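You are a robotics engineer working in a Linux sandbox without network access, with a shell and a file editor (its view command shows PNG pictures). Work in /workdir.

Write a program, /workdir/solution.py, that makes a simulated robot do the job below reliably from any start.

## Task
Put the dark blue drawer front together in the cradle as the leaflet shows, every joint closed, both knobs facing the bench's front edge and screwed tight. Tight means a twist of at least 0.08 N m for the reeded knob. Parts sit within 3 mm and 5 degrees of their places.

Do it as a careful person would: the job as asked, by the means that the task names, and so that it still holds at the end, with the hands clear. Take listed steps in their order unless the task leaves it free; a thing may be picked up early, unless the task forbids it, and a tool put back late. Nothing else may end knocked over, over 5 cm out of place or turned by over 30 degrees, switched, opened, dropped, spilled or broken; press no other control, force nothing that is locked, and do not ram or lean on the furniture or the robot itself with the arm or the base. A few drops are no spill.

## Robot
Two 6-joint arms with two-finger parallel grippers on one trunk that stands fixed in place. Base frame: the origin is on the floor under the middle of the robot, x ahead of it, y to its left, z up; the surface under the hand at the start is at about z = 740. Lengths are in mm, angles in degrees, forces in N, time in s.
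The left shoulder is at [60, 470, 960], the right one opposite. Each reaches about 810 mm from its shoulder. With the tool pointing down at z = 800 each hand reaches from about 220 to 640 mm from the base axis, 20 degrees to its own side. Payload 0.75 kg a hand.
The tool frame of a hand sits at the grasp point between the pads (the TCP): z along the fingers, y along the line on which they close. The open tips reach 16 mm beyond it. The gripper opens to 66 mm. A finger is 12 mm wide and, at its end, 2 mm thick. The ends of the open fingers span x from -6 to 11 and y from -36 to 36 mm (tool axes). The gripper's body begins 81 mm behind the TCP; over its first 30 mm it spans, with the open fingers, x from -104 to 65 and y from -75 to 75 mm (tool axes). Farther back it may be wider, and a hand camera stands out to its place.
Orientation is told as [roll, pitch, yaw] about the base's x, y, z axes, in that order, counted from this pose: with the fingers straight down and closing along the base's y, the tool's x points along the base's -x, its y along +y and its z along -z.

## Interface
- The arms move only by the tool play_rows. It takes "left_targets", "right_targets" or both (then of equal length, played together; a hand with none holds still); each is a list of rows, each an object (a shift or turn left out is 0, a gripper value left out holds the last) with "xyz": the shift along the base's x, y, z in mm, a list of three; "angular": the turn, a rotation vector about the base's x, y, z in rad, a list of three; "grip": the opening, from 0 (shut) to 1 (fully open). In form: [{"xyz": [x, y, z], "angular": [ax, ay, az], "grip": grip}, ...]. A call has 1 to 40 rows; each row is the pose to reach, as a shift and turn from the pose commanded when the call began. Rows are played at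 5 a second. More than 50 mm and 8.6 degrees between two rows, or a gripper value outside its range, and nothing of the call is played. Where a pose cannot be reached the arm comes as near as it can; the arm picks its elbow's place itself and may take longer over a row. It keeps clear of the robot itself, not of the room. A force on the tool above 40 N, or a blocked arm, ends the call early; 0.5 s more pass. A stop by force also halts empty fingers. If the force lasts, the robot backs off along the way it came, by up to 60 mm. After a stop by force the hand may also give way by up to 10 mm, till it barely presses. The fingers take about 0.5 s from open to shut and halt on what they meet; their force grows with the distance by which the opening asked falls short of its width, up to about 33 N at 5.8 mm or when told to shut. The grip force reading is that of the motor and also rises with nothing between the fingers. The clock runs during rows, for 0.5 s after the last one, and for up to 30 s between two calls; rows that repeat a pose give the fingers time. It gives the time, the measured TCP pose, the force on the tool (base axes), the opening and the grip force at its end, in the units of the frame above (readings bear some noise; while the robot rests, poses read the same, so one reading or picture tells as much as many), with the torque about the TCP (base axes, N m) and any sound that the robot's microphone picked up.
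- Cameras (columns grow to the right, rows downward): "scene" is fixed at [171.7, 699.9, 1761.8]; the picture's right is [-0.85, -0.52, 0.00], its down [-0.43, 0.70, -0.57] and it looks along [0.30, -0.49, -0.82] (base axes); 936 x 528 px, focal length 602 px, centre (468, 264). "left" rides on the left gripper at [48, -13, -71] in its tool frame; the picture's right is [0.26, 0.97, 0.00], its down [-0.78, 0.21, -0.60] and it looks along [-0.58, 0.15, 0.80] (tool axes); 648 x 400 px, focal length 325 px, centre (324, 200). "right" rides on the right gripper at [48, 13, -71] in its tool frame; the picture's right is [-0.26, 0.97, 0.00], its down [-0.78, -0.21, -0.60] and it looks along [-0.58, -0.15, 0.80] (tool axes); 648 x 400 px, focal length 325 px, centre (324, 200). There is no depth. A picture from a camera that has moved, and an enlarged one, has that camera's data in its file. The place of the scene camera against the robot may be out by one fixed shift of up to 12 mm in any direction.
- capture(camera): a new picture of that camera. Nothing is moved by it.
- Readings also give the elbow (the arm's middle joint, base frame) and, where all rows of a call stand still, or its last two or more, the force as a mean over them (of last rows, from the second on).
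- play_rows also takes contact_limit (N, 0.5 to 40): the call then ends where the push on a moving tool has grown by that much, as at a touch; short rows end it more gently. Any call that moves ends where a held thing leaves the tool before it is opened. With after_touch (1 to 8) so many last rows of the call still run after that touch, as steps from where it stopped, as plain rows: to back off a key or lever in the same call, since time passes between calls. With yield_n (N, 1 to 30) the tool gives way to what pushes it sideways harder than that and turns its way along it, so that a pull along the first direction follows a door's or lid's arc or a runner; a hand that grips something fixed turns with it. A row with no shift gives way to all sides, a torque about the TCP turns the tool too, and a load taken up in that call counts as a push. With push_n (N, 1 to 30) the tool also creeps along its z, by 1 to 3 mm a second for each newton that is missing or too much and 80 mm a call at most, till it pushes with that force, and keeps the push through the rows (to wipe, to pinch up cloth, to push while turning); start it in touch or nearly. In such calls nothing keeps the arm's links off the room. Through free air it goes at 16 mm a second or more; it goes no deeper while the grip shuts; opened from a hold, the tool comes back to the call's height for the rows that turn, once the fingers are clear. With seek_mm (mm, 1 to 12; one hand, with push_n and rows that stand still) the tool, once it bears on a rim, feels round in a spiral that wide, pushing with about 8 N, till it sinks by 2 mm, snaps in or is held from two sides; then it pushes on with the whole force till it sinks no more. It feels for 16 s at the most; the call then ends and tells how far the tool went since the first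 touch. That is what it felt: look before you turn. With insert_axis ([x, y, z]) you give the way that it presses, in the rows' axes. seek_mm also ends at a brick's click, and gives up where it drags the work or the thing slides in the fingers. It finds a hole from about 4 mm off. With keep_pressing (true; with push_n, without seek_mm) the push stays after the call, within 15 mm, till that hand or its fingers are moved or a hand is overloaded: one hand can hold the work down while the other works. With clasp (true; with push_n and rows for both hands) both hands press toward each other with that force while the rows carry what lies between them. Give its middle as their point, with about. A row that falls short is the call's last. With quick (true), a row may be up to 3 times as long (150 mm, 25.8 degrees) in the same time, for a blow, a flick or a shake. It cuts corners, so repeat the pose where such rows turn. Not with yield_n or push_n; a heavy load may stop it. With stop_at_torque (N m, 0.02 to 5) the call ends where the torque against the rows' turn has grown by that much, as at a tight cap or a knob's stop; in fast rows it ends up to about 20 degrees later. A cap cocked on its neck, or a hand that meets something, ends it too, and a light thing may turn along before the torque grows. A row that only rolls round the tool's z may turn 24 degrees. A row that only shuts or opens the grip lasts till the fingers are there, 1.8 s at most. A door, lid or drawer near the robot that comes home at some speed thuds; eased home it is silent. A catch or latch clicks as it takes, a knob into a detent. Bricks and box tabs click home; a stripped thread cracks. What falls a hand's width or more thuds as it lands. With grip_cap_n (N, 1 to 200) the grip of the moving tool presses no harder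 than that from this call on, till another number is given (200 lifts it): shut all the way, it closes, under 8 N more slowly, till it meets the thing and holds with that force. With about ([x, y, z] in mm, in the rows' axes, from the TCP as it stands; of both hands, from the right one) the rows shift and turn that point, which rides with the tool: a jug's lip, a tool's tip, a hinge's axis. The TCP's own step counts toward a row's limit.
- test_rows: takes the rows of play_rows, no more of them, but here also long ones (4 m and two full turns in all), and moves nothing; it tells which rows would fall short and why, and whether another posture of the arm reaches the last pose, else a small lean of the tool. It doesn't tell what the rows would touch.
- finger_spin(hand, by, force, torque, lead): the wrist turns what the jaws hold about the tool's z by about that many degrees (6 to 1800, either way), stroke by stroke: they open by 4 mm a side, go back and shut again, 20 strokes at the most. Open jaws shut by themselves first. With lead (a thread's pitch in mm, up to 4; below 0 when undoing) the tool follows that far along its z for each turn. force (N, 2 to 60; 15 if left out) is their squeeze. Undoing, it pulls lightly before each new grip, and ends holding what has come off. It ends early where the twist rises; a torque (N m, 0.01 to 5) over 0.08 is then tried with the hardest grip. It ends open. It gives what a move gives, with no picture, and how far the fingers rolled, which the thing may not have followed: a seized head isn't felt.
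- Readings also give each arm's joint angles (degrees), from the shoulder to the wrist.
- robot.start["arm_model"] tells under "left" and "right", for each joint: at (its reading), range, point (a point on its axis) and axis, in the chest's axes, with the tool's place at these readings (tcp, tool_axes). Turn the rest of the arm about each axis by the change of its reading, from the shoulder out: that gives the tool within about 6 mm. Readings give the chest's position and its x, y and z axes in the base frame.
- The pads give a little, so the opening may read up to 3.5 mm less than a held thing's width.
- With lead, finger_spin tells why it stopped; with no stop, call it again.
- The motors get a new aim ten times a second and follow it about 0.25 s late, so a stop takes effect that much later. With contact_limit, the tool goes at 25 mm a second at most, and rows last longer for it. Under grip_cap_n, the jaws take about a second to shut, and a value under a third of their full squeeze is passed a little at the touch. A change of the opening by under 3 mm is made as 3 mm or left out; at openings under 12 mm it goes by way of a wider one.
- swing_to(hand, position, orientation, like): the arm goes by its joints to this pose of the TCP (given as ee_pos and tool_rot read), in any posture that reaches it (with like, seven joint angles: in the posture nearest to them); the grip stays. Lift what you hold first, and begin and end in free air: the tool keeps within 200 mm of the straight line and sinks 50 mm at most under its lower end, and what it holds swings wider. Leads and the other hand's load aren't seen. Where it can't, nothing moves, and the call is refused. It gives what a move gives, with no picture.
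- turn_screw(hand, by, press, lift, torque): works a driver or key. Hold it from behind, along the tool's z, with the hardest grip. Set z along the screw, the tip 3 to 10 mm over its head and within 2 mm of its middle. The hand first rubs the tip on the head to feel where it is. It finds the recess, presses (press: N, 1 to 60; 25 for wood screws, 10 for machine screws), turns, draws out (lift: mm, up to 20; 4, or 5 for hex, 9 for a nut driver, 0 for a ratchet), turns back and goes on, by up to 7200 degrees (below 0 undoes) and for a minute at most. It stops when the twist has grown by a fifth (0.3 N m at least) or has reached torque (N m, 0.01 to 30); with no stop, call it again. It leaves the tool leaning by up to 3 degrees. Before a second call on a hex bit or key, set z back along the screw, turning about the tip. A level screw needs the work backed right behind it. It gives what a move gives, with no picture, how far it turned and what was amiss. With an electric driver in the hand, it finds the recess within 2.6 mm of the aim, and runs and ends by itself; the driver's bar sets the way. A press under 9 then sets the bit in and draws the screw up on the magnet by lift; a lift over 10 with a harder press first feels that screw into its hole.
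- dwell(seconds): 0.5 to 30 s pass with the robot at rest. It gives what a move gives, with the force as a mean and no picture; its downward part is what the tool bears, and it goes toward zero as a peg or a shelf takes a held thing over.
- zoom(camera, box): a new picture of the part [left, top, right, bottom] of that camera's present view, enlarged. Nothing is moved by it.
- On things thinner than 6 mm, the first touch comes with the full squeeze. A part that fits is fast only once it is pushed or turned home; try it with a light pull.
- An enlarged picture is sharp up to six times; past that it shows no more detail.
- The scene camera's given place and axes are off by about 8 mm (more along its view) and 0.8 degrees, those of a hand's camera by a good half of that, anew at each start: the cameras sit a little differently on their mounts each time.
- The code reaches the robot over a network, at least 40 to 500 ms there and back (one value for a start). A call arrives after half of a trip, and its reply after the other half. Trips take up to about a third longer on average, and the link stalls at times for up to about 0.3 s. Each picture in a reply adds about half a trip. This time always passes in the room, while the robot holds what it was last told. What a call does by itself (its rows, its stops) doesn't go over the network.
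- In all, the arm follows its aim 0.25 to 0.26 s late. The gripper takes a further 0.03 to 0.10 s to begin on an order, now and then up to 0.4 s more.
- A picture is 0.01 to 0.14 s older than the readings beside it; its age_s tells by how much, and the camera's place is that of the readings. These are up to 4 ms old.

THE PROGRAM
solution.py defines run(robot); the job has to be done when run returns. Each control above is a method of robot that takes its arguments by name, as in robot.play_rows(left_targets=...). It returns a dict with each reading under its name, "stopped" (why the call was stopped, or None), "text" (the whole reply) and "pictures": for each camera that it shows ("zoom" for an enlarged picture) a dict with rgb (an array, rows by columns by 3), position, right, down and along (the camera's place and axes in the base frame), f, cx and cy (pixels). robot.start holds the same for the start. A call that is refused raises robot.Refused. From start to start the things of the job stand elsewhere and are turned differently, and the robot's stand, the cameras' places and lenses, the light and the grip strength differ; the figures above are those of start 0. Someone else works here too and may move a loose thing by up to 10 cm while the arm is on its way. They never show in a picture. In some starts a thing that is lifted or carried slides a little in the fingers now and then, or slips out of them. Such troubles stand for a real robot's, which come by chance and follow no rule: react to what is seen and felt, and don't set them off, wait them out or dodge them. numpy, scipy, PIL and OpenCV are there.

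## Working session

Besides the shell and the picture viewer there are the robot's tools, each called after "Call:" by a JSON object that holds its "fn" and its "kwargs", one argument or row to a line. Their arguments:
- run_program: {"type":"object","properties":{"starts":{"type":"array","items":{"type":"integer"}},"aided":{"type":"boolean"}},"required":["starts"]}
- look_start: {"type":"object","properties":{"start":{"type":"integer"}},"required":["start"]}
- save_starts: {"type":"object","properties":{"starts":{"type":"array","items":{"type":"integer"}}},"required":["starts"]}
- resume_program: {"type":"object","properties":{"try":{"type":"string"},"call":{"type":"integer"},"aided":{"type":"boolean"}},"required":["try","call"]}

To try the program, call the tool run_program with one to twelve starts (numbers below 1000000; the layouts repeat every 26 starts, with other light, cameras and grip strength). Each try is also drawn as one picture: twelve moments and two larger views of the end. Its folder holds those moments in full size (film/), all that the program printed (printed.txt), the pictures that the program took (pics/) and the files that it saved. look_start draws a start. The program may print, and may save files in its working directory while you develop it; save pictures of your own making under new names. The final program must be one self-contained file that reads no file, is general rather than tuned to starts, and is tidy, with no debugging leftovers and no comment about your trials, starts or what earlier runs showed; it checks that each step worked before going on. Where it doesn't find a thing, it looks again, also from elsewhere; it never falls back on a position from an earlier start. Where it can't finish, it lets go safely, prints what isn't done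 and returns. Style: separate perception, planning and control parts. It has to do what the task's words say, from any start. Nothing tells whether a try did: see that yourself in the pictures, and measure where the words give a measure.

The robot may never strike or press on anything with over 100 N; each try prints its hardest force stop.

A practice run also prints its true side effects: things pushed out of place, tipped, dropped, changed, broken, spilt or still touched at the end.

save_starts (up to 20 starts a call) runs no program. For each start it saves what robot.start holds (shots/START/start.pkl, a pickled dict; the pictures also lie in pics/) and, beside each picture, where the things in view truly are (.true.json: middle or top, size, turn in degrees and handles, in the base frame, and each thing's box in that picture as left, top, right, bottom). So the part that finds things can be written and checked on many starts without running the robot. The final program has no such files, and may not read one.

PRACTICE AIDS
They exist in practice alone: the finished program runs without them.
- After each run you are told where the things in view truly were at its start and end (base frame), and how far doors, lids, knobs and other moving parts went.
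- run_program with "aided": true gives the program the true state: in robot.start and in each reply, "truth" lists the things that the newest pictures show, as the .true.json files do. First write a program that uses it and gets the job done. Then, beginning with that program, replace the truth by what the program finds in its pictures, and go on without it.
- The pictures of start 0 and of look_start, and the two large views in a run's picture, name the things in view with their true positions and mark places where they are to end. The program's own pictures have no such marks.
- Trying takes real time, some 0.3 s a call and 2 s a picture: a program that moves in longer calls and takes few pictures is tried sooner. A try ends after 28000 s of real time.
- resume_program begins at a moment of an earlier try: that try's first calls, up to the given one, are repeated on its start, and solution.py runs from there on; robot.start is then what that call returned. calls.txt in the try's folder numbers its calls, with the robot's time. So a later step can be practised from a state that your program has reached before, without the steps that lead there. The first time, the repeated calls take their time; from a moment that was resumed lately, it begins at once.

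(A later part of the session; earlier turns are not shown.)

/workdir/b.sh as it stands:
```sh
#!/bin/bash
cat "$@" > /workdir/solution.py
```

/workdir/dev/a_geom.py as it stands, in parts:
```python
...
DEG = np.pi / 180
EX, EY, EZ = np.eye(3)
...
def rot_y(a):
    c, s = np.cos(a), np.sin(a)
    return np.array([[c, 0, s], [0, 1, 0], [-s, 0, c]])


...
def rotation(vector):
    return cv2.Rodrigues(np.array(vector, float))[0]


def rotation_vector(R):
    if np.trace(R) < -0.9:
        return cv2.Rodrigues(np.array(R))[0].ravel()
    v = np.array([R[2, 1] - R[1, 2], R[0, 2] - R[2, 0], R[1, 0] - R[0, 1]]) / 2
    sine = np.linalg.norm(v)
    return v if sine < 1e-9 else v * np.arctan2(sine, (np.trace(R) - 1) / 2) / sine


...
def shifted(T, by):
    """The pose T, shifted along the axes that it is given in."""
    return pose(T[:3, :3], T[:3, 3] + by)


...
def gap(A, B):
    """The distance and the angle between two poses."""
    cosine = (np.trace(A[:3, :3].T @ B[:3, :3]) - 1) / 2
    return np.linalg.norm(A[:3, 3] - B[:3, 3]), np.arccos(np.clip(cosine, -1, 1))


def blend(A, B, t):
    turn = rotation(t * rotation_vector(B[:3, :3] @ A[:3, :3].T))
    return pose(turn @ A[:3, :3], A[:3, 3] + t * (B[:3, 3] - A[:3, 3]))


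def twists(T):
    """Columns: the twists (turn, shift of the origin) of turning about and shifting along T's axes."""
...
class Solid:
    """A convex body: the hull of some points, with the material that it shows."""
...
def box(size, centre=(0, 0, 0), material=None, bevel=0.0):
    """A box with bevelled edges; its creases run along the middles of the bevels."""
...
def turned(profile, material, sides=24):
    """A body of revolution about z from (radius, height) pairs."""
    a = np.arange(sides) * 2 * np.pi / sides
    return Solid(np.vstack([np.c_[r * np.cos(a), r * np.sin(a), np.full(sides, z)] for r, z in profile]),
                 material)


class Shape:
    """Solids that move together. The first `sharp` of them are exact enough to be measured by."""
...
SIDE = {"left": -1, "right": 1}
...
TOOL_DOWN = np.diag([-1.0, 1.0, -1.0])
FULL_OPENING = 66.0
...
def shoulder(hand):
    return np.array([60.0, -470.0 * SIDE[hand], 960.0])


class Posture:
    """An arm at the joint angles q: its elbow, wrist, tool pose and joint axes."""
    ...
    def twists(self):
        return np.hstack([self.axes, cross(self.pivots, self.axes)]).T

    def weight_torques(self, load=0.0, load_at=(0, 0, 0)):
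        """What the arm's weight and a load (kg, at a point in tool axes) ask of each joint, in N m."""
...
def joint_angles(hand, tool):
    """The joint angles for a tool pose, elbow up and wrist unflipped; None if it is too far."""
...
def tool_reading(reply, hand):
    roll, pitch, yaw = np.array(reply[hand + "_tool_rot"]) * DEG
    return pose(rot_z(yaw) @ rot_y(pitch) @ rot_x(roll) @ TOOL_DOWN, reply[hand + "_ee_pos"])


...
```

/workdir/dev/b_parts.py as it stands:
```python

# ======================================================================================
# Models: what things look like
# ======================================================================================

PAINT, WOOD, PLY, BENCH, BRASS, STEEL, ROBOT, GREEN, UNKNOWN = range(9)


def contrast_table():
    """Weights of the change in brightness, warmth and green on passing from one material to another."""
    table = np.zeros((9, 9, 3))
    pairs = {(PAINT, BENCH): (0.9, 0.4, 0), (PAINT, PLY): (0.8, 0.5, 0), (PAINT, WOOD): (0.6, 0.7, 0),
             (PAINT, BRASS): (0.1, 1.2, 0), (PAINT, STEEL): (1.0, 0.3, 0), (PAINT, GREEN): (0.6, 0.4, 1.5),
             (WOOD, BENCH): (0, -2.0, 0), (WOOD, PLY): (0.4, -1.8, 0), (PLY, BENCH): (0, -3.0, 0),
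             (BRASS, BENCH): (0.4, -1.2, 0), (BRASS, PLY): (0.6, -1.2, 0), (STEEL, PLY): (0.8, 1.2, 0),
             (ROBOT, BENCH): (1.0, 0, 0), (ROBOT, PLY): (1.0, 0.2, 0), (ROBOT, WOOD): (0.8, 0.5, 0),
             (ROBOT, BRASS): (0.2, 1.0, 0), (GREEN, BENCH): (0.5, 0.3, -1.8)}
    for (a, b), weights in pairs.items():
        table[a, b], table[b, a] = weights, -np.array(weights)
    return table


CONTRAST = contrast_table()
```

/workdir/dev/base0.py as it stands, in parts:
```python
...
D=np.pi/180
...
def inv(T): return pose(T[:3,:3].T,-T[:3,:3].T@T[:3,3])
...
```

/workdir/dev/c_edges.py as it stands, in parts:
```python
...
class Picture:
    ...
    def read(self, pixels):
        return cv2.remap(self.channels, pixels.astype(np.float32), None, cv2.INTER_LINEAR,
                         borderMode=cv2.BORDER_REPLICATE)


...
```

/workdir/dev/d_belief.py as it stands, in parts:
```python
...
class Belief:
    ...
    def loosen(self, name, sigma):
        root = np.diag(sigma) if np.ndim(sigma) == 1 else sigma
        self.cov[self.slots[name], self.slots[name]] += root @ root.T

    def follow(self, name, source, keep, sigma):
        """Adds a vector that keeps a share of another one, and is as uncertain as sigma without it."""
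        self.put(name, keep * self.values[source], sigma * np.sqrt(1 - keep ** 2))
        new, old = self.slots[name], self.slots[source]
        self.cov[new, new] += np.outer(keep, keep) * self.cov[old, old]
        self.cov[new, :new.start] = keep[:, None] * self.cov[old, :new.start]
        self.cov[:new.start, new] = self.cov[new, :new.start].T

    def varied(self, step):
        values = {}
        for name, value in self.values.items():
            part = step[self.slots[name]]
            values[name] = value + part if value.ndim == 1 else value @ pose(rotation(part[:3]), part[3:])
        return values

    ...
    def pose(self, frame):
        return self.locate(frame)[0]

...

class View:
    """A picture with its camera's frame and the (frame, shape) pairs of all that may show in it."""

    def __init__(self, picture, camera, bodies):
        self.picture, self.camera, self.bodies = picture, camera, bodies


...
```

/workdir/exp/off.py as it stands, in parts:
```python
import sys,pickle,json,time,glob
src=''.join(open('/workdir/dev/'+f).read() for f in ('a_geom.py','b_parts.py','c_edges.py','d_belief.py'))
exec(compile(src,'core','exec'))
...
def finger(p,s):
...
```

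View /tmp/a.png

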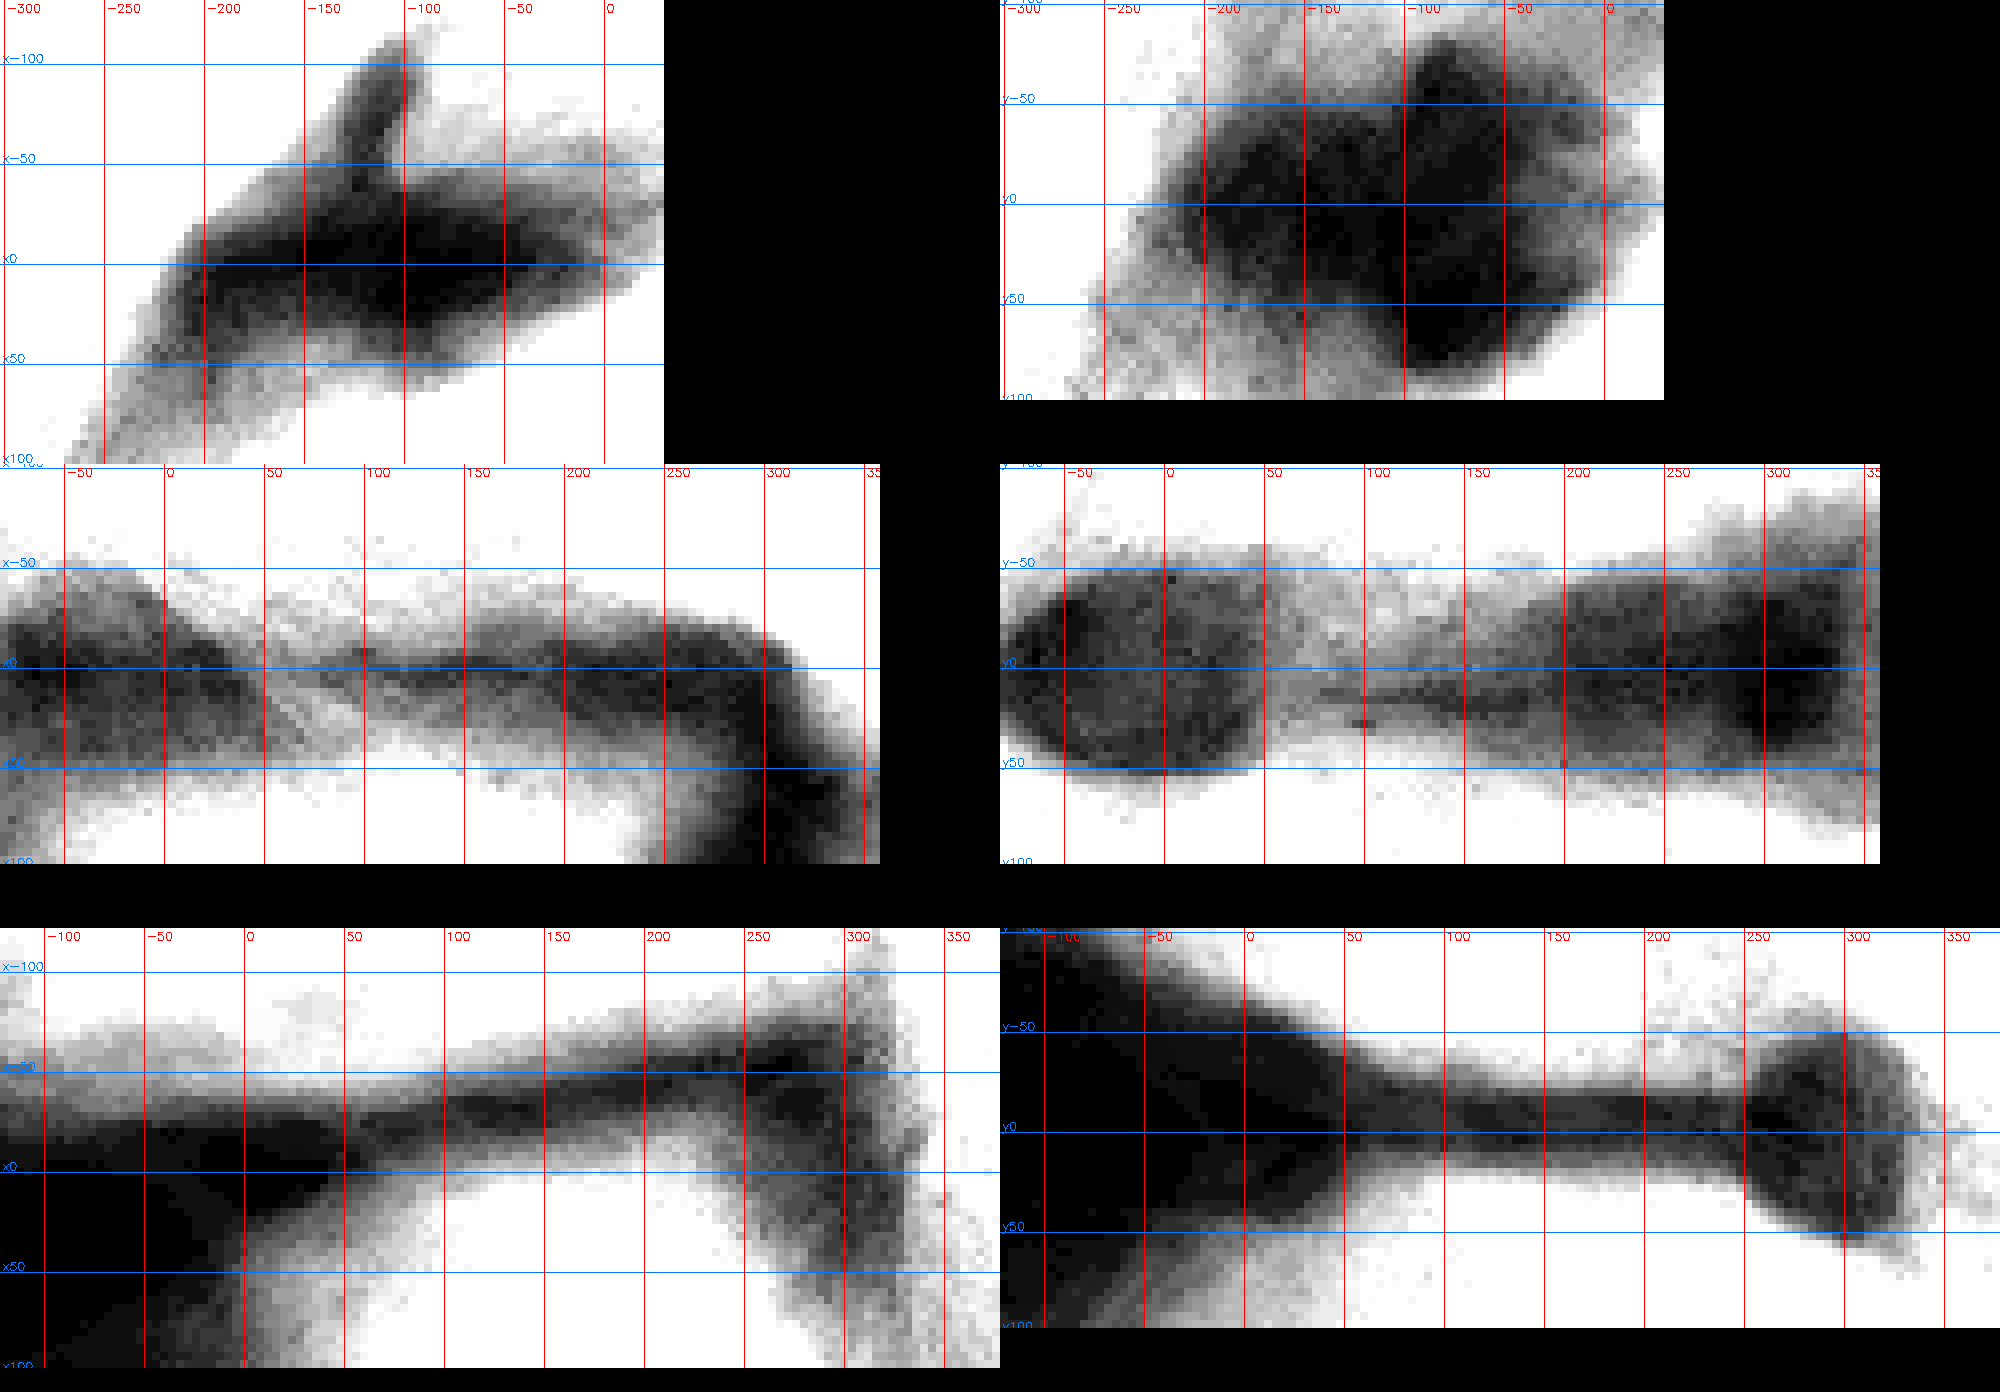

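```bash
cd /workdir; python - <<'E'
s=open('dev/b_parts.py').read()
s=s[:s.index('CONTRAST = contrast_table()')]+'''CONTRAST = contrast_table()


# ======================================================================================
# Models: the parts. Their axes are those of the finished front: x to its back, y to the left, z up.
# ======================================================================================

BENCH_Z, BENCH_FRONT = 740.0, 270.0
PLATE, RAIL_HEIGHT, UPRIGHT_HEIGHT, TENON = 12.0, 45.0, 100.0, 20.0
STILE_Y, PANEL_Y, STUD, KNOB_HEIGHT = 157.5, 78.75, 12.0, 29.0
HALF_TURN_X, HALF_TURN_Y, HALF_TURN_Z = (pose(np.diag(2 * axis - 1)) for axis in np.eye(3))


class Kind:
    """A kind of thing: its shape, its mass in kg and the turns that leave it the same."""

    def __init__(self, name, solids, mass=0.0, symmetries=(), sharp=None):
        self.name, self.shape, self.mass = name, Shape(solids, sharp), mass
        self.symmetries = [np.eye(4), *symmetries]
        self.blocks = [(s.centre, np.ptp(s.points, axis=0) / 2) for s in solids]
        self.probes = np.vstack([outline(*block) for block in self.blocks])


def outline(centre, half, spacing=20):
    """Points along the edges of a box."""
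    ticks = [np.linspace(-h, h, int(2 * h / spacing) + 2) for h in half]
    grid = np.array(list(itertools.product(*ticks)))
    return centre + grid[(np.abs(grid) >= half - 1e-9).sum(1) >= 2]


def upright(name, low, high, symmetries):
    """A stile or muntin whose tenons reach from y = low to high. A stile's groove is on its +y side."""
    tenons = [box((7.8, high - low, TENON + 4), (0, (low + high) / 2, s * 58), WOOD, 1.2) for s in (-1, 1)]
    return Kind(name, [box((20, 45, UPRIGHT_HEIGHT), material=PAINT, bevel=1.2)] + tenons, 0.055, symmetries)


def along_x(solid):
    """A solid made round z, laid so that its top points to the front."""
    return Solid(solid.points @ rot_y(-np.pi / 2).T, solid.material)


def cradle_solids():
    solids = [box((80, 410, PLATE), (0, 0, PLATE / 2), PLY, 1.8)]
    for s in (-1, 1):
        solids.append(box((60.5, 19.6, 26), (0, s * 190.4, 21), WOOD, 1.8))
        solids += [box((20, 70, 26), (t * 20.5, s * 125, 21), WOOD, 1.8) for t in (-1, 1)]
    return solids


RAIL = Kind("rail", [box((20, 360, RAIL_HEIGHT), material=PAINT, bevel=1.2)], 0.17, [HALF_TURN_Z])
STILE = upright("stile", -15.5, 12.5, [HALF_TURN_Y])
MUNTIN = upright("muntin", -12.5, 12.5, [HALF_TURN_X, HALF_TURN_Y, HALF_TURN_Z])
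PANEL = Kind("panel", [box((8, 130, 118), material=PAINT, bevel=1.1),
                       along_x(turned([(2.5, 4), (2.5, 4 + STUD)], STEEL, 12))], 0.075, [HALF_TURN_X], sharp=1)
KNOB = Kind("knob", [along_x(turned(profile, BRASS)) for profile in
                     ([(9, 16), (15, 20), (15, 25), (9, 28), (3, 29)], [(10, 0), (10, 3), (6, 5)], [(6, 5), (6, 16)])],
            0.04)
CRADLE = Kind("cradle", cradle_solids())
BENCH_TOP = Shape([box((700, 1900, 30), (BENCH_FRONT + 365, 0, BENCH_Z - 15), BENCH),
                   box((15, 1900, 30), (BENCH_FRONT + 7.5, 0, BENCH_Z - 15), GREEN)], 0)


# ======================================================================================
# Models: the robot's body
# ======================================================================================


def finger_shape(side):
    """A finger in tool axes, shut. Only its blade is exact."""
    def section(back, thickness):
        return [(x, side * y, 16 - back) for x in (-1.5 - 0.35 * back, 8.5 + 0.211 * back)
                for y in (0.095 * back, thickness)]

    blade = section(0, 1.26) + section(44.1, 19.43) + section(64, 25.36)
    bulge = [(16.8 + 10.65 * np.cos(a), side * y, -50.1 + 10.65 * np.sin(a))
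             for a in np.arange(-90, 60, 20) * DEG for y in (6.3 - np.sin(a), 25.1)]
    bulge += [(x, side * y, -35.7) for x in (0, 19) for y in (4.9, 22.1)] + [(0, side * 25.1, -60.8)]
    return Shape([Solid(blade, ROBOT), Solid(bulge, ROBOT), box((40, 35, 28), (0, side * 24.5, -67), ROBOT)], 1)


def finger_probes(side):
    """Points on the outline of a finger."""
    return np.array([(x, side * y, 16 - back) for back in (0, 8, 18, 30, 44, 58, 70)
                     for x in (-1.5 - 0.37 * back, 3.5, 8.5 + (0.22 if back < 50 else 0.3) * back)
                     for y in (0.095 * back, min(2 + 0.41 * back, 30))])


def hand_spheres(hand):
    """Rows of centre (tool axes) and radius that cover a hand behind its fingers."""
    y = 13 * SIDE[hand]
    return np.array([(0, k * 27, -88, 24) for k in range(-2, 3)]
                    + [(0, 0, z, 42) for z in (-125, -160, -200)]
                    + [(-84, 0, -110, 29), (-52, 0, -120, 24), (54, y, -79, 15), (34, y, -88, 11)], float)


FINGERS = {side: finger_shape(side) for side in (-1, 1)}
FINGER_PROBES = {side: finger_probes(side) for side in (-1, 1)}
HAND_SPHERES = {hand: hand_spheres(hand) for hand in SIDE}
HAND_BODY = Shape([box((46, 156, 30), (0, 0, -93), ROBOT), box((76, 96, 140), (0, 0, -165), ROBOT),
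                   box((84, 52, 62), (-72, 0, -113), ROBOT), box((46, 50, 18), (44, 0, -89), ROBOT)], 0)
FOREARM_BODY = Shape([box((90, 104, 400), (0, 0, 130), ROBOT)], 0)
UPPER_ARM_BODY = Shape([box((110, 100, 400), (-30, 0, 140), ROBOT)], 0)
PLATFORM = (np.array([-80, 0, 415.0]), np.array([255, 700, 415.0]))
ROBOT_BASE = Shape([box(2 * PLATFORM[1], PLATFORM[0], ROBOT)]
                   + [box((170, 170, 180), shoulder(hand) - 50 * EZ, ROBOT) for hand in SIDE], 0)
'''
open('dev/b_parts.py','w').write(s)

s=open('dev/d_belief.py').read()
a=s.index('    def follow(self'); b=s.index('    def varied')
s=s[:a]+'''    def fade(self, name, keep, sigma):
        """Keeps only a share of what is known of a vector that is otherwise as uncertain as sigma."""
        slot = self.slots[name]
        self.values[name] = keep * self.values[name]
        self.cov[slot, :] *= keep[:, None]
        self.cov[:, slot] *= keep
        self.loosen(name, sigma * np.sqrt(1 - keep ** 2))

'''+s[b:]
a=s.index('class View:')
s=s[:a]+'''class Fixed:
    """A frame at a known pose in its parent."""

    def __init__(self, T, parent=None):
        self.T, self.parent = T, parent

    def place(self, values, slots, T, J):
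        return T @ self.T, J


class ToolFrame:
    """The true tool frame of an arm at some joint readings.

    The arm's errors are offsets and give of the joints and a shift of the shoulder; `play` names
    the small errors of the joints that change with every move.
    """

    ERRORS = np.r_[np.array([0.9, 0.5, 0.5, 2.6, 0.8, 1.4]) * DEG, np.array([0.05, 0.12, 0.5, 0.4]) * DEG, 3, 3, 3]
    PLAY = np.array([0.06, 0.06, 0.08, 0.14, 0.08, 0.14]) * DEG
    parent = None

    def __init__(self, hand, play, q, torques):
        self.hand, self.play, self.q, self.torques = hand, play, q, torques

    def slack(self, values, torques):
        """How far the joints truly are from their readings."""
        errors = values[self.hand]
        return errors[:6] + np.r_[0, errors[6:10], 0] * torques + values[self.play]

    def place(self, values, slots, T, J):
        posture = Posture(self.hand, self.q + self.slack(values, self.torques))
        rates, J = posture.twists(), J.copy()
        J[:, slots[self.hand]] = np.c_[rates, (rates * self.torques)[:, 1:5], np.eye(6)[:, 3:]]
        J[:, slots[self.play]] = rates
        return shifted(posture.tool, values[self.hand][10:]), J


'''+s[a:]
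open('dev/d_belief.py','w').write(s)
E
cat > dev/h_drive.py <<'E'


# ======================================================================================
# Control: driving the soft arms
# ======================================================================================


class Drive:
    """Turns wanted joint readings into commands. It learns the arm's sag and friction as it goes.

    Rows count from a commanded pose that the robot doesn't tell, so that is estimated too.
    """

    STIFFNESS = np.array([43, 265, 227, 10.4, 37, 10.4])
    SMALLEST_MOVE = np.array([0.03, 0.03, 0.04, 0.1, 0.08, 0.12]) * DEG

    def __init__(self, hand, q):
        self.hand, self.q, self.load = hand, q, (0.0, np.zeros(3))
        self.sag = np.array([0.23, 0.07, 0.75, 0.4]) * DEG
        self.friction = np.array([0.19, 1.0, 0.45, 0.18, 0.27, 0.21]) * DEG
        self.cov = np.diag(np.r_[np.zeros(6), np.array([0.05, 0.04, 0.4, 0.4]) * DEG, 0.15 * self.friction] ** 2)
        self.forget_aim(q)

    def forget_aim(self, q):
        """Takes the command to be the one that would leave the arm at q."""
        self.q, self.way = q, np.zeros(6)
        self.aim = self.command(q, self.way)
        self.cov[:6, :] = self.cov[:, :6] = 0
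        self.cov[:6, :6] = np.diag(np.r_[np.full(3, 2 * DEG), np.full(3, 12)] ** 2)
        self.learn(q)

    def droop(self, q):
        posture = Posture(self.hand, q)
        own = posture.weight_torques()
        return np.r_[0, self.sag, 0] * own + (posture.weight_torques(*self.load) - own) / self.STIFFNESS

    def command(self, q, way):
        return Posture(self.hand, q - self.droop(q) + self.friction * way).tool

    def commands(self, path):
        """The poses to command for a path of joint readings, pushing each joint the way it has to go."""
        poses, rest, way = [], self.q, np.zeros(6)
        for q in path:
            moves = np.abs(q - rest) > self.SMALLEST_MOVE
            way, rest = np.where(moves, np.sign(q - rest), way), np.where(moves, q, rest)
            poses.append(self.command(q, way))
        self.way = way
        return poses

    def learn(self, q):
        """Takes in where the joints came to rest in free air."""
        aimed = joint_angles(self.hand, self.aim)
        travel, self.q = np.abs(q - self.q).max(), q
        if aimed is None:
            return
        self.cov[:6, :6] += np.diag(np.r_[np.full(3, 0.1 * DEG), np.full(3, 0.3)] ** 2) * (1 + 6 * min(travel, 0.5))
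        posture = Posture(self.hand, aimed)
        errors = twists(posture.tool)
        errors[3:, 3:] = np.eye(3)
        rates = np.c_[np.linalg.lstsq(posture.twists(), errors, rcond=1e-6)[0],
                      np.diag(posture.weight_torques())[:, 1:5], -np.diag(self.way)]
        noise = np.where(self.way != 0, 0.06 * DEG, 0.7 * self.friction)
        gain = self.cov @ rates.T @ np.linalg.inv(rates @ self.cov @ rates.T + np.diag(noise ** 2))
        step = gain @ (q - aimed - self.droop(q) + self.friction * self.way)
        self.cov = self.cov - gain @ rates @ self.cov
        self.aim = pose(self.aim[:3, :3] @ rotation(step[:3]), self.aim[:3, 3] + step[3:6])
        self.sag, self.friction = self.sag + step[6:10], np.maximum(self.friction + step[10:], 0.05 * DEG)


class Arms:
    """The robot's two arms: plays paths of joint readings and keeps the latest readings."""

    ROW_SHIFT, ROW_TURN, ROWS = 49.0, 8.4 * DEG, 40

    def __init__(self, robot):
        self.robot = robot
        self.take(robot.start)
        self.drives = {hand: Drive(hand, self.q[hand]) for hand in SIDE}

    def take(self, reply):
        self.reply = reply
        self.q = {hand: joint_angles(hand, tool_reading(reply, hand)) for hand in SIDE}
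        for hand, q in self.q.items():
            if q is None:
                self.q[hand] = np.delete(reply[hand + "_joint angles"], 2) * DEG
        self.opening = {hand: reply[hand + "_grip_width"] for hand in SIDE}
        return reply

    def follow(self, paths, openings=None, free=True, **options):
        """Plays a path for each hand named; returns why it was stopped, or None."""
        stopped = self.play({hand: self.drives[hand].commands(path) for hand, path in paths.items()},
                            openings, **options)
        if free and not stopped:
            for hand in paths:
                self.drives[hand].learn(self.q[hand])
        return stopped

    def play(self, commands, openings=None, **options):
        """Commands a list of poses for each hand named, in rows that are short enough."""
        count = max(map(len, commands.values()))
        steps = [{hand: self.drives[hand].aim for hand in commands}]
        for k in range(count):
            last, step = steps[-1], {hand: poses[min(k, len(poses) - 1)] for hand, poses in commands.items()}
            size = max(np.max(np.divide(gap(last[hand], step[hand]), (self.ROW_SHIFT, self.ROW_TURN)))
                       for hand in step)
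            pieces = int(size) + 1
            steps += [{hand: blend(last[hand], step[hand], n / pieces) for hand in step}
                      for n in range(1, pieces + 1)]
        for first in range(1, len(steps), self.ROWS):
            chunk = steps[first:first + self.ROWS]
            rows = {hand + "_targets": [self._row(hand, step[hand], (openings or {}).get(hand)) for step in chunk]
                    for hand in commands}
            stopped = self.take(self.robot.play_rows(**rows, **options))["stopped"]
            for hand in commands:
                self.drives[hand].aim = chunk[-1][hand]
                if stopped:
                    self.drives[hand].forget_aim(self.q[hand])
            if stopped:
                return stopped
        return None

    def _row(self, hand, target, opening):
        aim = self.drives[hand].aim
        row = {"xyz": (target[:3, 3] - aim[:3, 3]).tolist(),
               "angular": rotation_vector(target[:3, :3] @ aim[:3, :3].T).tolist()}
        if opening is not None:
            row["grip"] = float(np.clip(opening / FULL_OPENING, 0, 1))
        return row
E
cat > exp/x1.py <<'E'
import pickle,time
np.set_printoptions(precision=2,suppress=True,linewidth=200)
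def jp(q0,q1):
    n=int(np.abs(q1-q0).max()/(6*DEG))+1; return [q0+(q1-q0)*k/n for k in range(1,n+1)]
def run(robot):
    A=Arms(robot); h='right'; D=A.drives[h]; rng=np.random.default_rng(0)
    def now(): return Posture(h,A.q[h]).tool
    def err(T,tag):
        N=now(); print(tag,'t %.1f'%A.reply['time'],N[:3,3]-T[:3,3],rotation_vector(N[:3,:3]@T[:3,:3].T)/DEG,'dq',(A.q[h]-joint_angles(h,T))/DEG,'way',D.way.astype(int),flush=True)
    def go(T,n=1,op=None,tag='go'):
        for k in range(n):
            A.follow({h:jp(A.q[h],joint_angles(h,T))},op and {h:op[0]}); err(T,tag+str(k))
    def show(tag):
        r=A.reply; print(tag,'t %.1f'%r['time'],now()[:3,3],'q',A.q[h]/DEG,'F',r.get(h+'_mean force'),r[h+'_ft_force'],r[h+'_wrist_torque'],r['stopped'],flush=True)
    def raw(rows,**kw):
        r=A.take(robot.play_rows(right_targets=[{'xyz':list(map(float,x))} for x in rows],**kw)); return r
    for R in (TOOL_DOWN,rot_y(-55*DEG)@TOOL_DOWN):
        T=pose(R,(520,-430,860)); go(T,3,[0])
        for k in range(3):
            T=shifted(T,rng.normal(0,2,3)); go(T,2,tag='small')
        T=pose(R,(520,-430,790)); go(T,2); aim=D.aim
        r=raw([(0,0,-5*k) for k in range(1,13)],contact_limit=4); show('touch'); print(r['text'][:600])
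        raw([(0,0,0)]*3); show('still')
        for k in range(4): raw([(0,0,-5)]*3); show('press')
        raw([(0,0,20)]*3); show('back')
        raw([(0,0,40)]*3); show('up40')
        D.forget_aim(A.q[h]); go(T,3,tag='resync')
        T2=shifted(T,(0,0,-30)); go(T2,1)
        r=raw([(0,0,0)]*10,push_n=15,insert_axis=[0,0,-1]) if 0 else raw([(0,0,0)]*15,push_n=15); show('push_n'); print(r['text'][:600])
        raw([(0,0,0)]*3); show('still')
        raw([(0,0,40)]*3); show('up40')
        D.forget_aim(A.q[h])
    print(D.sag/DEG,D.friction/DEG)
E
./b.sh dev/a_geom.py dev/h_drive.py exp/x1.py; sed -i "s/'a_geom.py','b_parts.py','c_edges.py','d_belief.py'/'a_geom.py','b_parts.py','c_edges.py','d_belief.py'/" exp/off.py; python -c "exec(open('exp/off.py').read()); print(len(RAIL.probes),len(PANEL.probes))"
```

```text
92 60
```

Call:
{"fn": "run_program", "kwargs": {
  "starts": [0]
}}

```text
start 0: the program ran to its end; ended at 68 s after 52 calls; force stops 0; side effects: none; picture: runs/008_start0/film.png
truly, at the start (base frame, mm): frame rail middle [394.0, 100.0, 762.0], turned -88.0 degrees; frame rail middle [310.0, 102.0, 750.0], turned -88.0 degrees; frame stile middle [320.0, 384.0, 750.0], turned 2.0 degrees; frame muntin middle [412.0, 423.0, 750.0], turned 5.0 degrees; frame stile middle [496.0, 386.0, 750.0], turned 1.0 degrees; infill panel middle [569.0, -10.0, 756.0], turned 87.0 degrees; infill panel middle [391.0, -352.0, 750.0], turned 55.0 degrees; reeded knob middle [556.0, 391.0, 754.0], turned 169.0 degrees; reeded knob middle [459.0, -138.0, 754.0], turned -161.0 degrees
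truly, at the end (base frame, mm): frame rail middle [394.0, 100.0, 762.0], turned -88.0 degrees; frame rail middle [310.0, 102.0, 750.0], turned -88.0 degrees; frame stile middle [320.0, 384.0, 750.0], turned 2.0 degrees; frame muntin middle [412.0, 423.0, 750.0], turned 5.0 degrees; frame stile middle [496.0, 386.0, 750.0], turned 1.0 degrees; infill panel middle [569.0, -10.0, 756.0], turned 87.0 degrees; infill panel middle [391.0, -352.0, 750.0], turned 55.0 degrees; reeded knob middle [556.0, 391.0, 754.0], turned 169.0 degrees
s t 52.7 [ 522.9 -431.7  755.5] q [   8.02   37.72  128.54 -168.44   41.7   175.64] F [1.18, -0.44, 3.69] [0.8, 0.9, 3.9] [0.07, 0.3, 0.03] None
press t 53.9 [ 523.4 -431.9  755.2] q [   8.06   38.05  128.53 -168.37   42.52  175.66] F [-7.63, -1.49, 12.43] [-8.7, -1.6, 13.7] [0.03, 0.24, 0.08] None
press t 55.1 [ 524.5 -432.1  755.1] q [   8.04   38.43  128.43 -168.46   43.39  175.67] F [-17.04, -2.21, 21.67] [-16.5, -1.6, 21.6] [-0.05, 0.36, 0.05] None
press t 56.2 [ 526.9 -431.6  754.6] q [   8.33   39.01  127.98 -167.71   44.26  175.49] F [-21.22, -3.51, 28.02] [-20.4, -3.2, 27.5] [-0.03, 0.33, 0.08] None
back t 57.4 [ 524.5 -430.9  755.5] q [   8.3    37.92  128.2  -167.7    41.8   175.06] F [7.18, 1.13, -4.92] [6.9, 0.9, -6.8] [0.04, -0.39, -0.07] None
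up40 t 58.6 [ 519.9 -429.9  787.5] q [   8.23   30.55  130.54 -167.03   35.64  173.77] F [6.58, 1.54, -9.83] [5.8, 1.5, -10.3] [0.0, -0.3, -0.03] None
resync0 t 59.4 [ 0.7 -1.8  5.6] [-0.52 -0.   -0.24] dq [-0.04 -1.09  0.06  1.05 -0.97 -1.27] way [-1 -1  1 -1  1  1]
resync1 t 60.2 [-0.1  1.5  1.8] [-0.34 -0.3  -0.29] dq [ 0.59 -0.21  0.09  1.53  0.26 -1.01] way [ 1  1 -1 -1  1  1]
resync2 t 61.0 [ 0.1  0.8 -0.2] [-0.23  0.1  -0.03] dq [ 0.25  0.02 -0.1   0.63 -0.15 -0.55] way [-1  1 -1 -1 -1  1]
go0 t 61.8 [-0.6  0.1 22.2] [-0.23  0.6  -0.03] dq [ 0.11 -4.87  1.1   1.27 -4.29 -1.52] way [-1  1 -1 -1  1  1]
push_n t 65.4 [ 544.1 -430.2  766.4] q [   7.22   36.62  124.61 -169.61   36.35  175.65] F [-7.82, -0.2, 5.94] [-9.1, -0.4, 6.1] [0.0, -0.28, -0.03] None
time: 65.4
left_ee_pos: [354.5, 222.0, 1027.3]
left_tool_rot: [0.5, 0.4, -0.1]
left_ft_force: [-0.3, -0.2, 0.2]
left_mean force: [0.01, 0.08, -0.02]
left_wrist_torque: [0.01, -0.04, 0.0]
left_grip_width: 66.0
left_gripper_force: 0.0
left_joint angles: [40.2, 5.6, 0.0, 89.4, -0.1, 85.7, 40.0]
left_elbow: [128.0, 413.0, 1252.9]
right_ee_pos: [544.1, -430.2, 766.4]
right_tool_rot: [-0.4, -54.9, 0.2]
right_ft_force: [-9.1, -0.4, 6.1]
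right_mean force: [-7.82, -0.2, 5.94]
right_wrist_torque: [0.0, -0.28, -0.03]
right_grip_width: 0.0
right_gripper_force: 24.3
right_joint angles: [7.2, 36.6, 0.0, 124
still t 66.6 [ 544.5 -430.2  766.5] q [   7.21   36.62  124.53 -169.6    36.27  175.63] F [-8.02, -0.29, 5.17] [-7.9, 0.3, 4.8] [-0.01, -0.29, -0.01] None
up40 t 67.8 [ 544.2 -430.5  791.4] q [   7.24   31.34  125.25 -167.56   30.54  173.68] F [7.41, 0.42, -9.39] [7.0, 0.2, -9.6] [-0.01, -0.24, -0.01] None
[0.26 0.13 0.78 0.39] [0.17 1.1  0.45 0.16 0.24 0.23]
```

```bash
cd /workdir; grep -v '^left_\|^right_\|^time' runs/008_start0/printed.txt
```

```text
go0 t 4.6 [ 0.3  2.  -3.8] [-0.3  0.3  0. ] dq [ 0.36  0.61 -0.24 -0.3  -0.04  0.5 ] way [-1  1  1  0 -1 -1]
go1 t 5.5 [-0.8  0.2 -1.3] [-0.1  0.1 -0.1] dq [ 0.07  0.05  0.2  -0.1  -0.14  0.22] way [-1 -1  1  1  0 -1]
go2 t 6.3 [-0.8 -0.7  0.8] [ 0.2  0.3 -0. ] dq [-0.18 -0.05 -0.09  0.25  0.42 -0.29] way [-1 -1 -1  1  1 -1]
small0 t 7.1 [ 0.55 -0.54  0.32] [ 0.1 -0.1  0. ] dq [-0.11 -0.01 -0.06  0.1  -0.04 -0.16] way [ 1  0 -1 -1 -1  1]
small1 t 7.9 [ 0.15 -0.64 -0.48] [-0.4 -0.3 -0. ] dq [ 0.1  -0.1   0.28 -0.48 -0.44  0.32] way [ 1  0  1 -1  0  1]
small0 t 8.7 [-0.46 -0.56 -1.  ] [ 0. -0.  0.] dq [-0.07  0.    0.21  0.   -0.21 -0.07] way [-1  1 -1  1  1 -1]
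small1 t 9.6 [1.24 0.24 2.6 ] [0.1 0.  0.1] dq [-0.03 -0.01 -0.53  0.11  0.54 -0.18] way [ 1  0 -1  0  1  0]
small0 t 10.6 [2.03 0.04 2.7 ] [ 0.  -0.9  0.2] dq [ 0.02 -0.42  0.15 -0.09 -0.63 -0.15] way [ 1  1 -1 -1 -1  1]
small1 t 11.4 [0.13 0.24 1.3 ] [-0.1  0.  -0.1] dq [ 0.07 -0.08 -0.14 -0.11  0.23  0.22] way [ 0  1 -1  0  1  1]
go0 t 12.4 [-0.8 -0.1  3. ] [ 0.1 -0.1 -0.1] dq [-0.04 -0.52  0.29  0.11  0.13 -0.01] way [-1  1  1  1 -1 -1]
go1 t 13.2 [-0.2  0.4 -0.9] [0.1 0.  0.1] dq [ 0.01  0.07  0.07  0.13 -0.16 -0.17] way [ 1  1 -1 -1 -1  0]
touch t 15.6 [ 522.4 -429.2  756.5] q [ 5.01 39.56 91.52  0.1  48.61  4.74] F None [-2.6, -0.3, 0.7] [-0.01, -0.31, 0.06] stopped in row 9 (right hand): the force on the tool changed by as much as was asked; the commanded pose now lies on the row's line, as far along as the tool got
right joints allow a tu
still t 16.8 [ 522.3 -429.2  756.6] q [ 5.01 39.54 91.55  0.1  48.61  4.75] F [1.86, 0.02, -0.13] [4.2, 0.9, 0.6] [0.03, -0.09, 0.03] None
press t 18.0 [ 522.4 -429.1  756.5] q [ 5.07 39.57 91.51 -0.03 48.63  4.79] F [-0.7, -0.62, 3.8] [-7.5, -1.2, 3.7] [0.08, -0.3, -0.05] None
press t 19.2 [ 522.6 -429.1  756.4] q [ 5.06 39.61 91.45 -0.03 48.64  4.79] F [-10.55, -1.2, 9.64] [-11.4, -2.1, 9.5] [0.03, 0.07, -0.02] None
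press t 20.4 [ 522.7 -429.2  756.2] q [ 5.1  39.6  91.52 -0.18 48.49  4.91] F [-13.15, -1.8, 18.16] [-13.8, -1.5, 19.4] [0.02, 0.39, -0.03] None
press t 21.6 [ 522.9 -429.2  756. ] q [ 5.09 39.66 91.46 -0.18 48.5   4.91] F [-22.71, -3.13, 26.81] [-24.5, -2.7, 27.1] [0.0, 0.44, -0.05] None
back t 22.7 [ 521.8 -429.3  756.5] q [ 5.12 39.74 91.16 -0.24 49.32  4.97] F [-7.3, -0.81, 1.51] [-6.1, -0.9, 0.2] [0.01, -0.3, 0.05] None
up40 t 24.0 [ 516.9 -429.8  782.7] q [ 5.09 36.8  90.61 -0.16 54.61  4.88] F [-1.31, -0.68, -6.68] [-0.3, -0.1, -6.0] [-0.02, -0.27, 0.06] None
resync0 t 24.8 [ 4.9  1.5 10.3] [ 0.5  -1.2  -0.19] dq [-0.04 -1.05 -0.43  0.49  0.24 -0.13] way [-1 -1  1  1 -1  0]
resync1 t 25.6 [-1.   1.3  2.2] [-0.1 -0.7  0.3] dq [ 0.24 -0.75  0.91 -0.2  -0.85  0.06] way [ 1  1  1 -1 -1  1]
resync2 t 26.4 [-0.4  0.4 -0.4] [-0.1  0.2 -0.1] dq [ 0.09  0.1  -0.1  -0.1   0.21  0.25] way [-1  1 -1  1  1  0]
go0 t 27.1 [0.5 0.1 2. ] [ 0.1  0.3 -0.1] dq [-0.05 -0.03 -0.45  0.16  0.76 -0.05] way [-1  1  1  1 -1 -1]
push_n t 30.7 [ 520.4 -430.6  756.2] q [ 4.8  39.49 91.74  0.28 48.85  4.72] F [-4.19, 0.15, 17.9] [-5.4, -0.3, 19.9] [-0.09, 0.44, 0.0] None
still t 31.9 [ 520.5 -430.6  756.1] q [ 4.8  39.52 91.71  0.28 48.85  4.72] F [-4.53, 0.36, 19.7] [-3.9, -0.2, 19.4] [-0.07, 0.42, 0.02] None
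up40 t 33.1 [ 512.  -431.3  769.2] q [ 4.8  37.86 91.83  0.26 52.7   4.74] F [6.39, 0.34, -6.69] [6.8, 0.1, -6.3] [0.02, -0.3, -0.02] None
go0 t 39.3 [ 2.9 -0.9  8.4] [-0.06 -0.9  -0.08] dq [-0.13 -0.95 -0.3   0.35 -0.32 -0.53] way [ 1 -1  1 -1 -1  1]
go1 t 40.1 [-0.3  0.8 -1.9] [0.11 0.1  0.06] dq [ 0.08  0.3   0.03 -0.28  0.2   0.4 ] way [ 1  1  1 -1  1  1]
go2 t 40.9 [-1.1 -1.2 -1.2] [-0.06  0.3   0.02] dq [-0.2  -0.01  0.14 -0.31 -0.19  0.13] way [-1 -1  0  1 -1 -1]
small0 t 41.7 [ 0.13 -0.35  0.02] [-0.   0.2  0. ] dq [-0.08 -0.06 -0.11  0.02 -0.37 -0.08] way [ 0 -1  1 -1  1  1]
small1 t 42.5 [-1.07  0.65 -0.88] [-0.06 -0.2  -0.18] dq [ 0.28  0.13  0.29  0.66  0.67 -0.33] way [1 1 1 0 1 0]
small0 t 43.3 [ 0.38 -0.52  0.91] [-0.11 -0.   -0.06] dq [-0.03 -0.13 -0.09  0.34 -0.2  -0.4 ] way [-1 -1  1 -1  1  1]
small1 t 44.2 [ 0.18  0.88 -0.49] [-0.06 -0.2   0.12] dq [ 0.13  0.19  0.04 -0.09  0.42  0.06] way [ 1  1  1 -1  1  1]
small0 t 45.0 [ 0.35 -0.13  0.54] [0.29 0.4  0.01] dq [-0.17 -0.21 -0.24 -0.37 -0.87  0.42] way [-1 -1  1 -1 -1  1]
small1 t 45.8 [ 0.25  0.07 -0.36] [-0.11 -0.2  -0.16] dq [ 0.15  0.17  0.02  0.57  0.43 -0.41] way [ 1  1  1  1  1 -1]
go0 t 47.1 [-1.3  1.9  1.2] [-0.17 -0.    0.15] dq [ 0.38 -0.32  0.27  0.48 -0.02 -0.41] way [ 1  1 -1 -1  1  1]
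go1 t 47.9 [0.9 1.3 0.8] [-0.23 -0.    0.07] dq [ 0.27 -0.09 -0.21  0.57 -0.26 -0.56] way [-1  1 -1 -1  0  1]
touch t 50.3 [ 523.1 -431.8  755.3] q [   7.98   37.77  128.49 -168.51   41.7   175.73] F None [2.4, 1.7, -1.8] [0.01, -0.23, -0.04] stopped in row 9 (right hand): the force on the tool changed by as much as was asked; the commanded pose now lies on the row's line, as far along as the tool got
right joints allo
still t 51.5 [ 523.  -431.7  755.4] q [   8.     37.74  128.52 -168.48   41.7   175.72] F [3.73, 1.09, -2.79] [3.6, 0.3, -3.4] [0.0, -0.21, -0.04] None
press t 52.7 [ 522.9 -431.7  755.5] q [   8.02   37.72  128.54 -168.44   41.7   175.64] F [1.18, -0.44, 3.69] [0.8, 0.9, 3.9] [0.07, 0.3, 0.03] None
press t 53.9 [ 523.4 -431.9  755.2] q [   8.06   38.05  128.53 -168.37   42.52  175.66] F [-7.63, -1.49, 12.43] [-8.7, -1.6, 13.7] [0.03, 0.24, 0.08] None
press t 55.1 [ 524.5 -432.1  755.1] q [   8.04   38.43  128.43 -168.46   43.39  175.67] F [-17.04, -2.21, 21.67] [-16.5, -1.6, 21.6] [-0.05, 0.36, 0.05] None
press t 56.2 [ 526.9 -431.6  754.6] q [   8.33   39.01  127.98 -167.71   44.26  175.49] F [-21.22, -3.51, 28.02] [-20.4, -3.2, 27.5] [-0.03, 0.33, 0.08] None
back t 57.4 [ 524.5 -430.9  755.5] q [   8.3    37.92  128.2  -167.7    41.8   175.06] F [7.18, 1.13, -4.92] [6.9, 0.9, -6.8] [0.04, -0.39, -0.07] None
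up40 t 58.6 [ 519.9 -429.9  787.5] q [   8.23   30.55  130.54 -167.03   35.64  173.77] F [6.58, 1.54, -9.83] [5.8, 1.5, -10.3] [0.0, -0.3, -0.03] None
resync0 t 59.4 [ 0.7 -1.8  5.6] [-0.52 -0.   -0.24] dq [-0.04 -1.09  0.06  1.05 -0.97 -1.27] way [-1 -1  1 -1  1  1]
resync1 t 60.2 [-0.1  1.5  1.8] [-0.34 -0.3  -0.29] dq [ 0.59 -0.21  0.09  1.53  0.26 -1.01] way [ 1  1 -1 -1  1  1]
resync2 t 61.0 [ 0.1  0.8 -0.2] [-0.23  0.1  -0.03] dq [ 0.25  0.02 -0.1   0.63 -0.15 -0.55] way [-1  1 -1 -1 -1  1]
go0 t 61.8 [-0.6  0.1 22.2] [-0.23  0.6  -0.03] dq [ 0.11 -4.87  1.1   1.27 -4.29 -1.52] way [-1  1 -1 -1  1  1]
push_n t 65.4 [ 544.1 -430.2  766.4] q [   7.22   36.62  124.61 -169.61   36.35  175.65] F [-7.82, -0.2, 5.94] [-9.1, -0.4, 6.1] [0.0, -0.28, -0.03] None
still t 66.6 [ 544.5 -430.2  766.5] q [   7.21   36.62  124.53 -169.6    36.27  175.63] F [-8.02, -0.29, 5.17] [-7.9, 0.3, 4.8] [-0.01, -0.29, -0.01] None
up40 t 67.8 [ 544.2 -430.5  791.4] q [   7.24   31.34  125.25 -167.56   30.54  173.68] F [7.41, 0.42, -9.39] [7.0, 0.2, -9.6] [-0.01, -0.24, -0.01] None
[0.26 0.13 0.78 0.39] [0.17 1.1  0.45 0.16 0.24 0.23]
```

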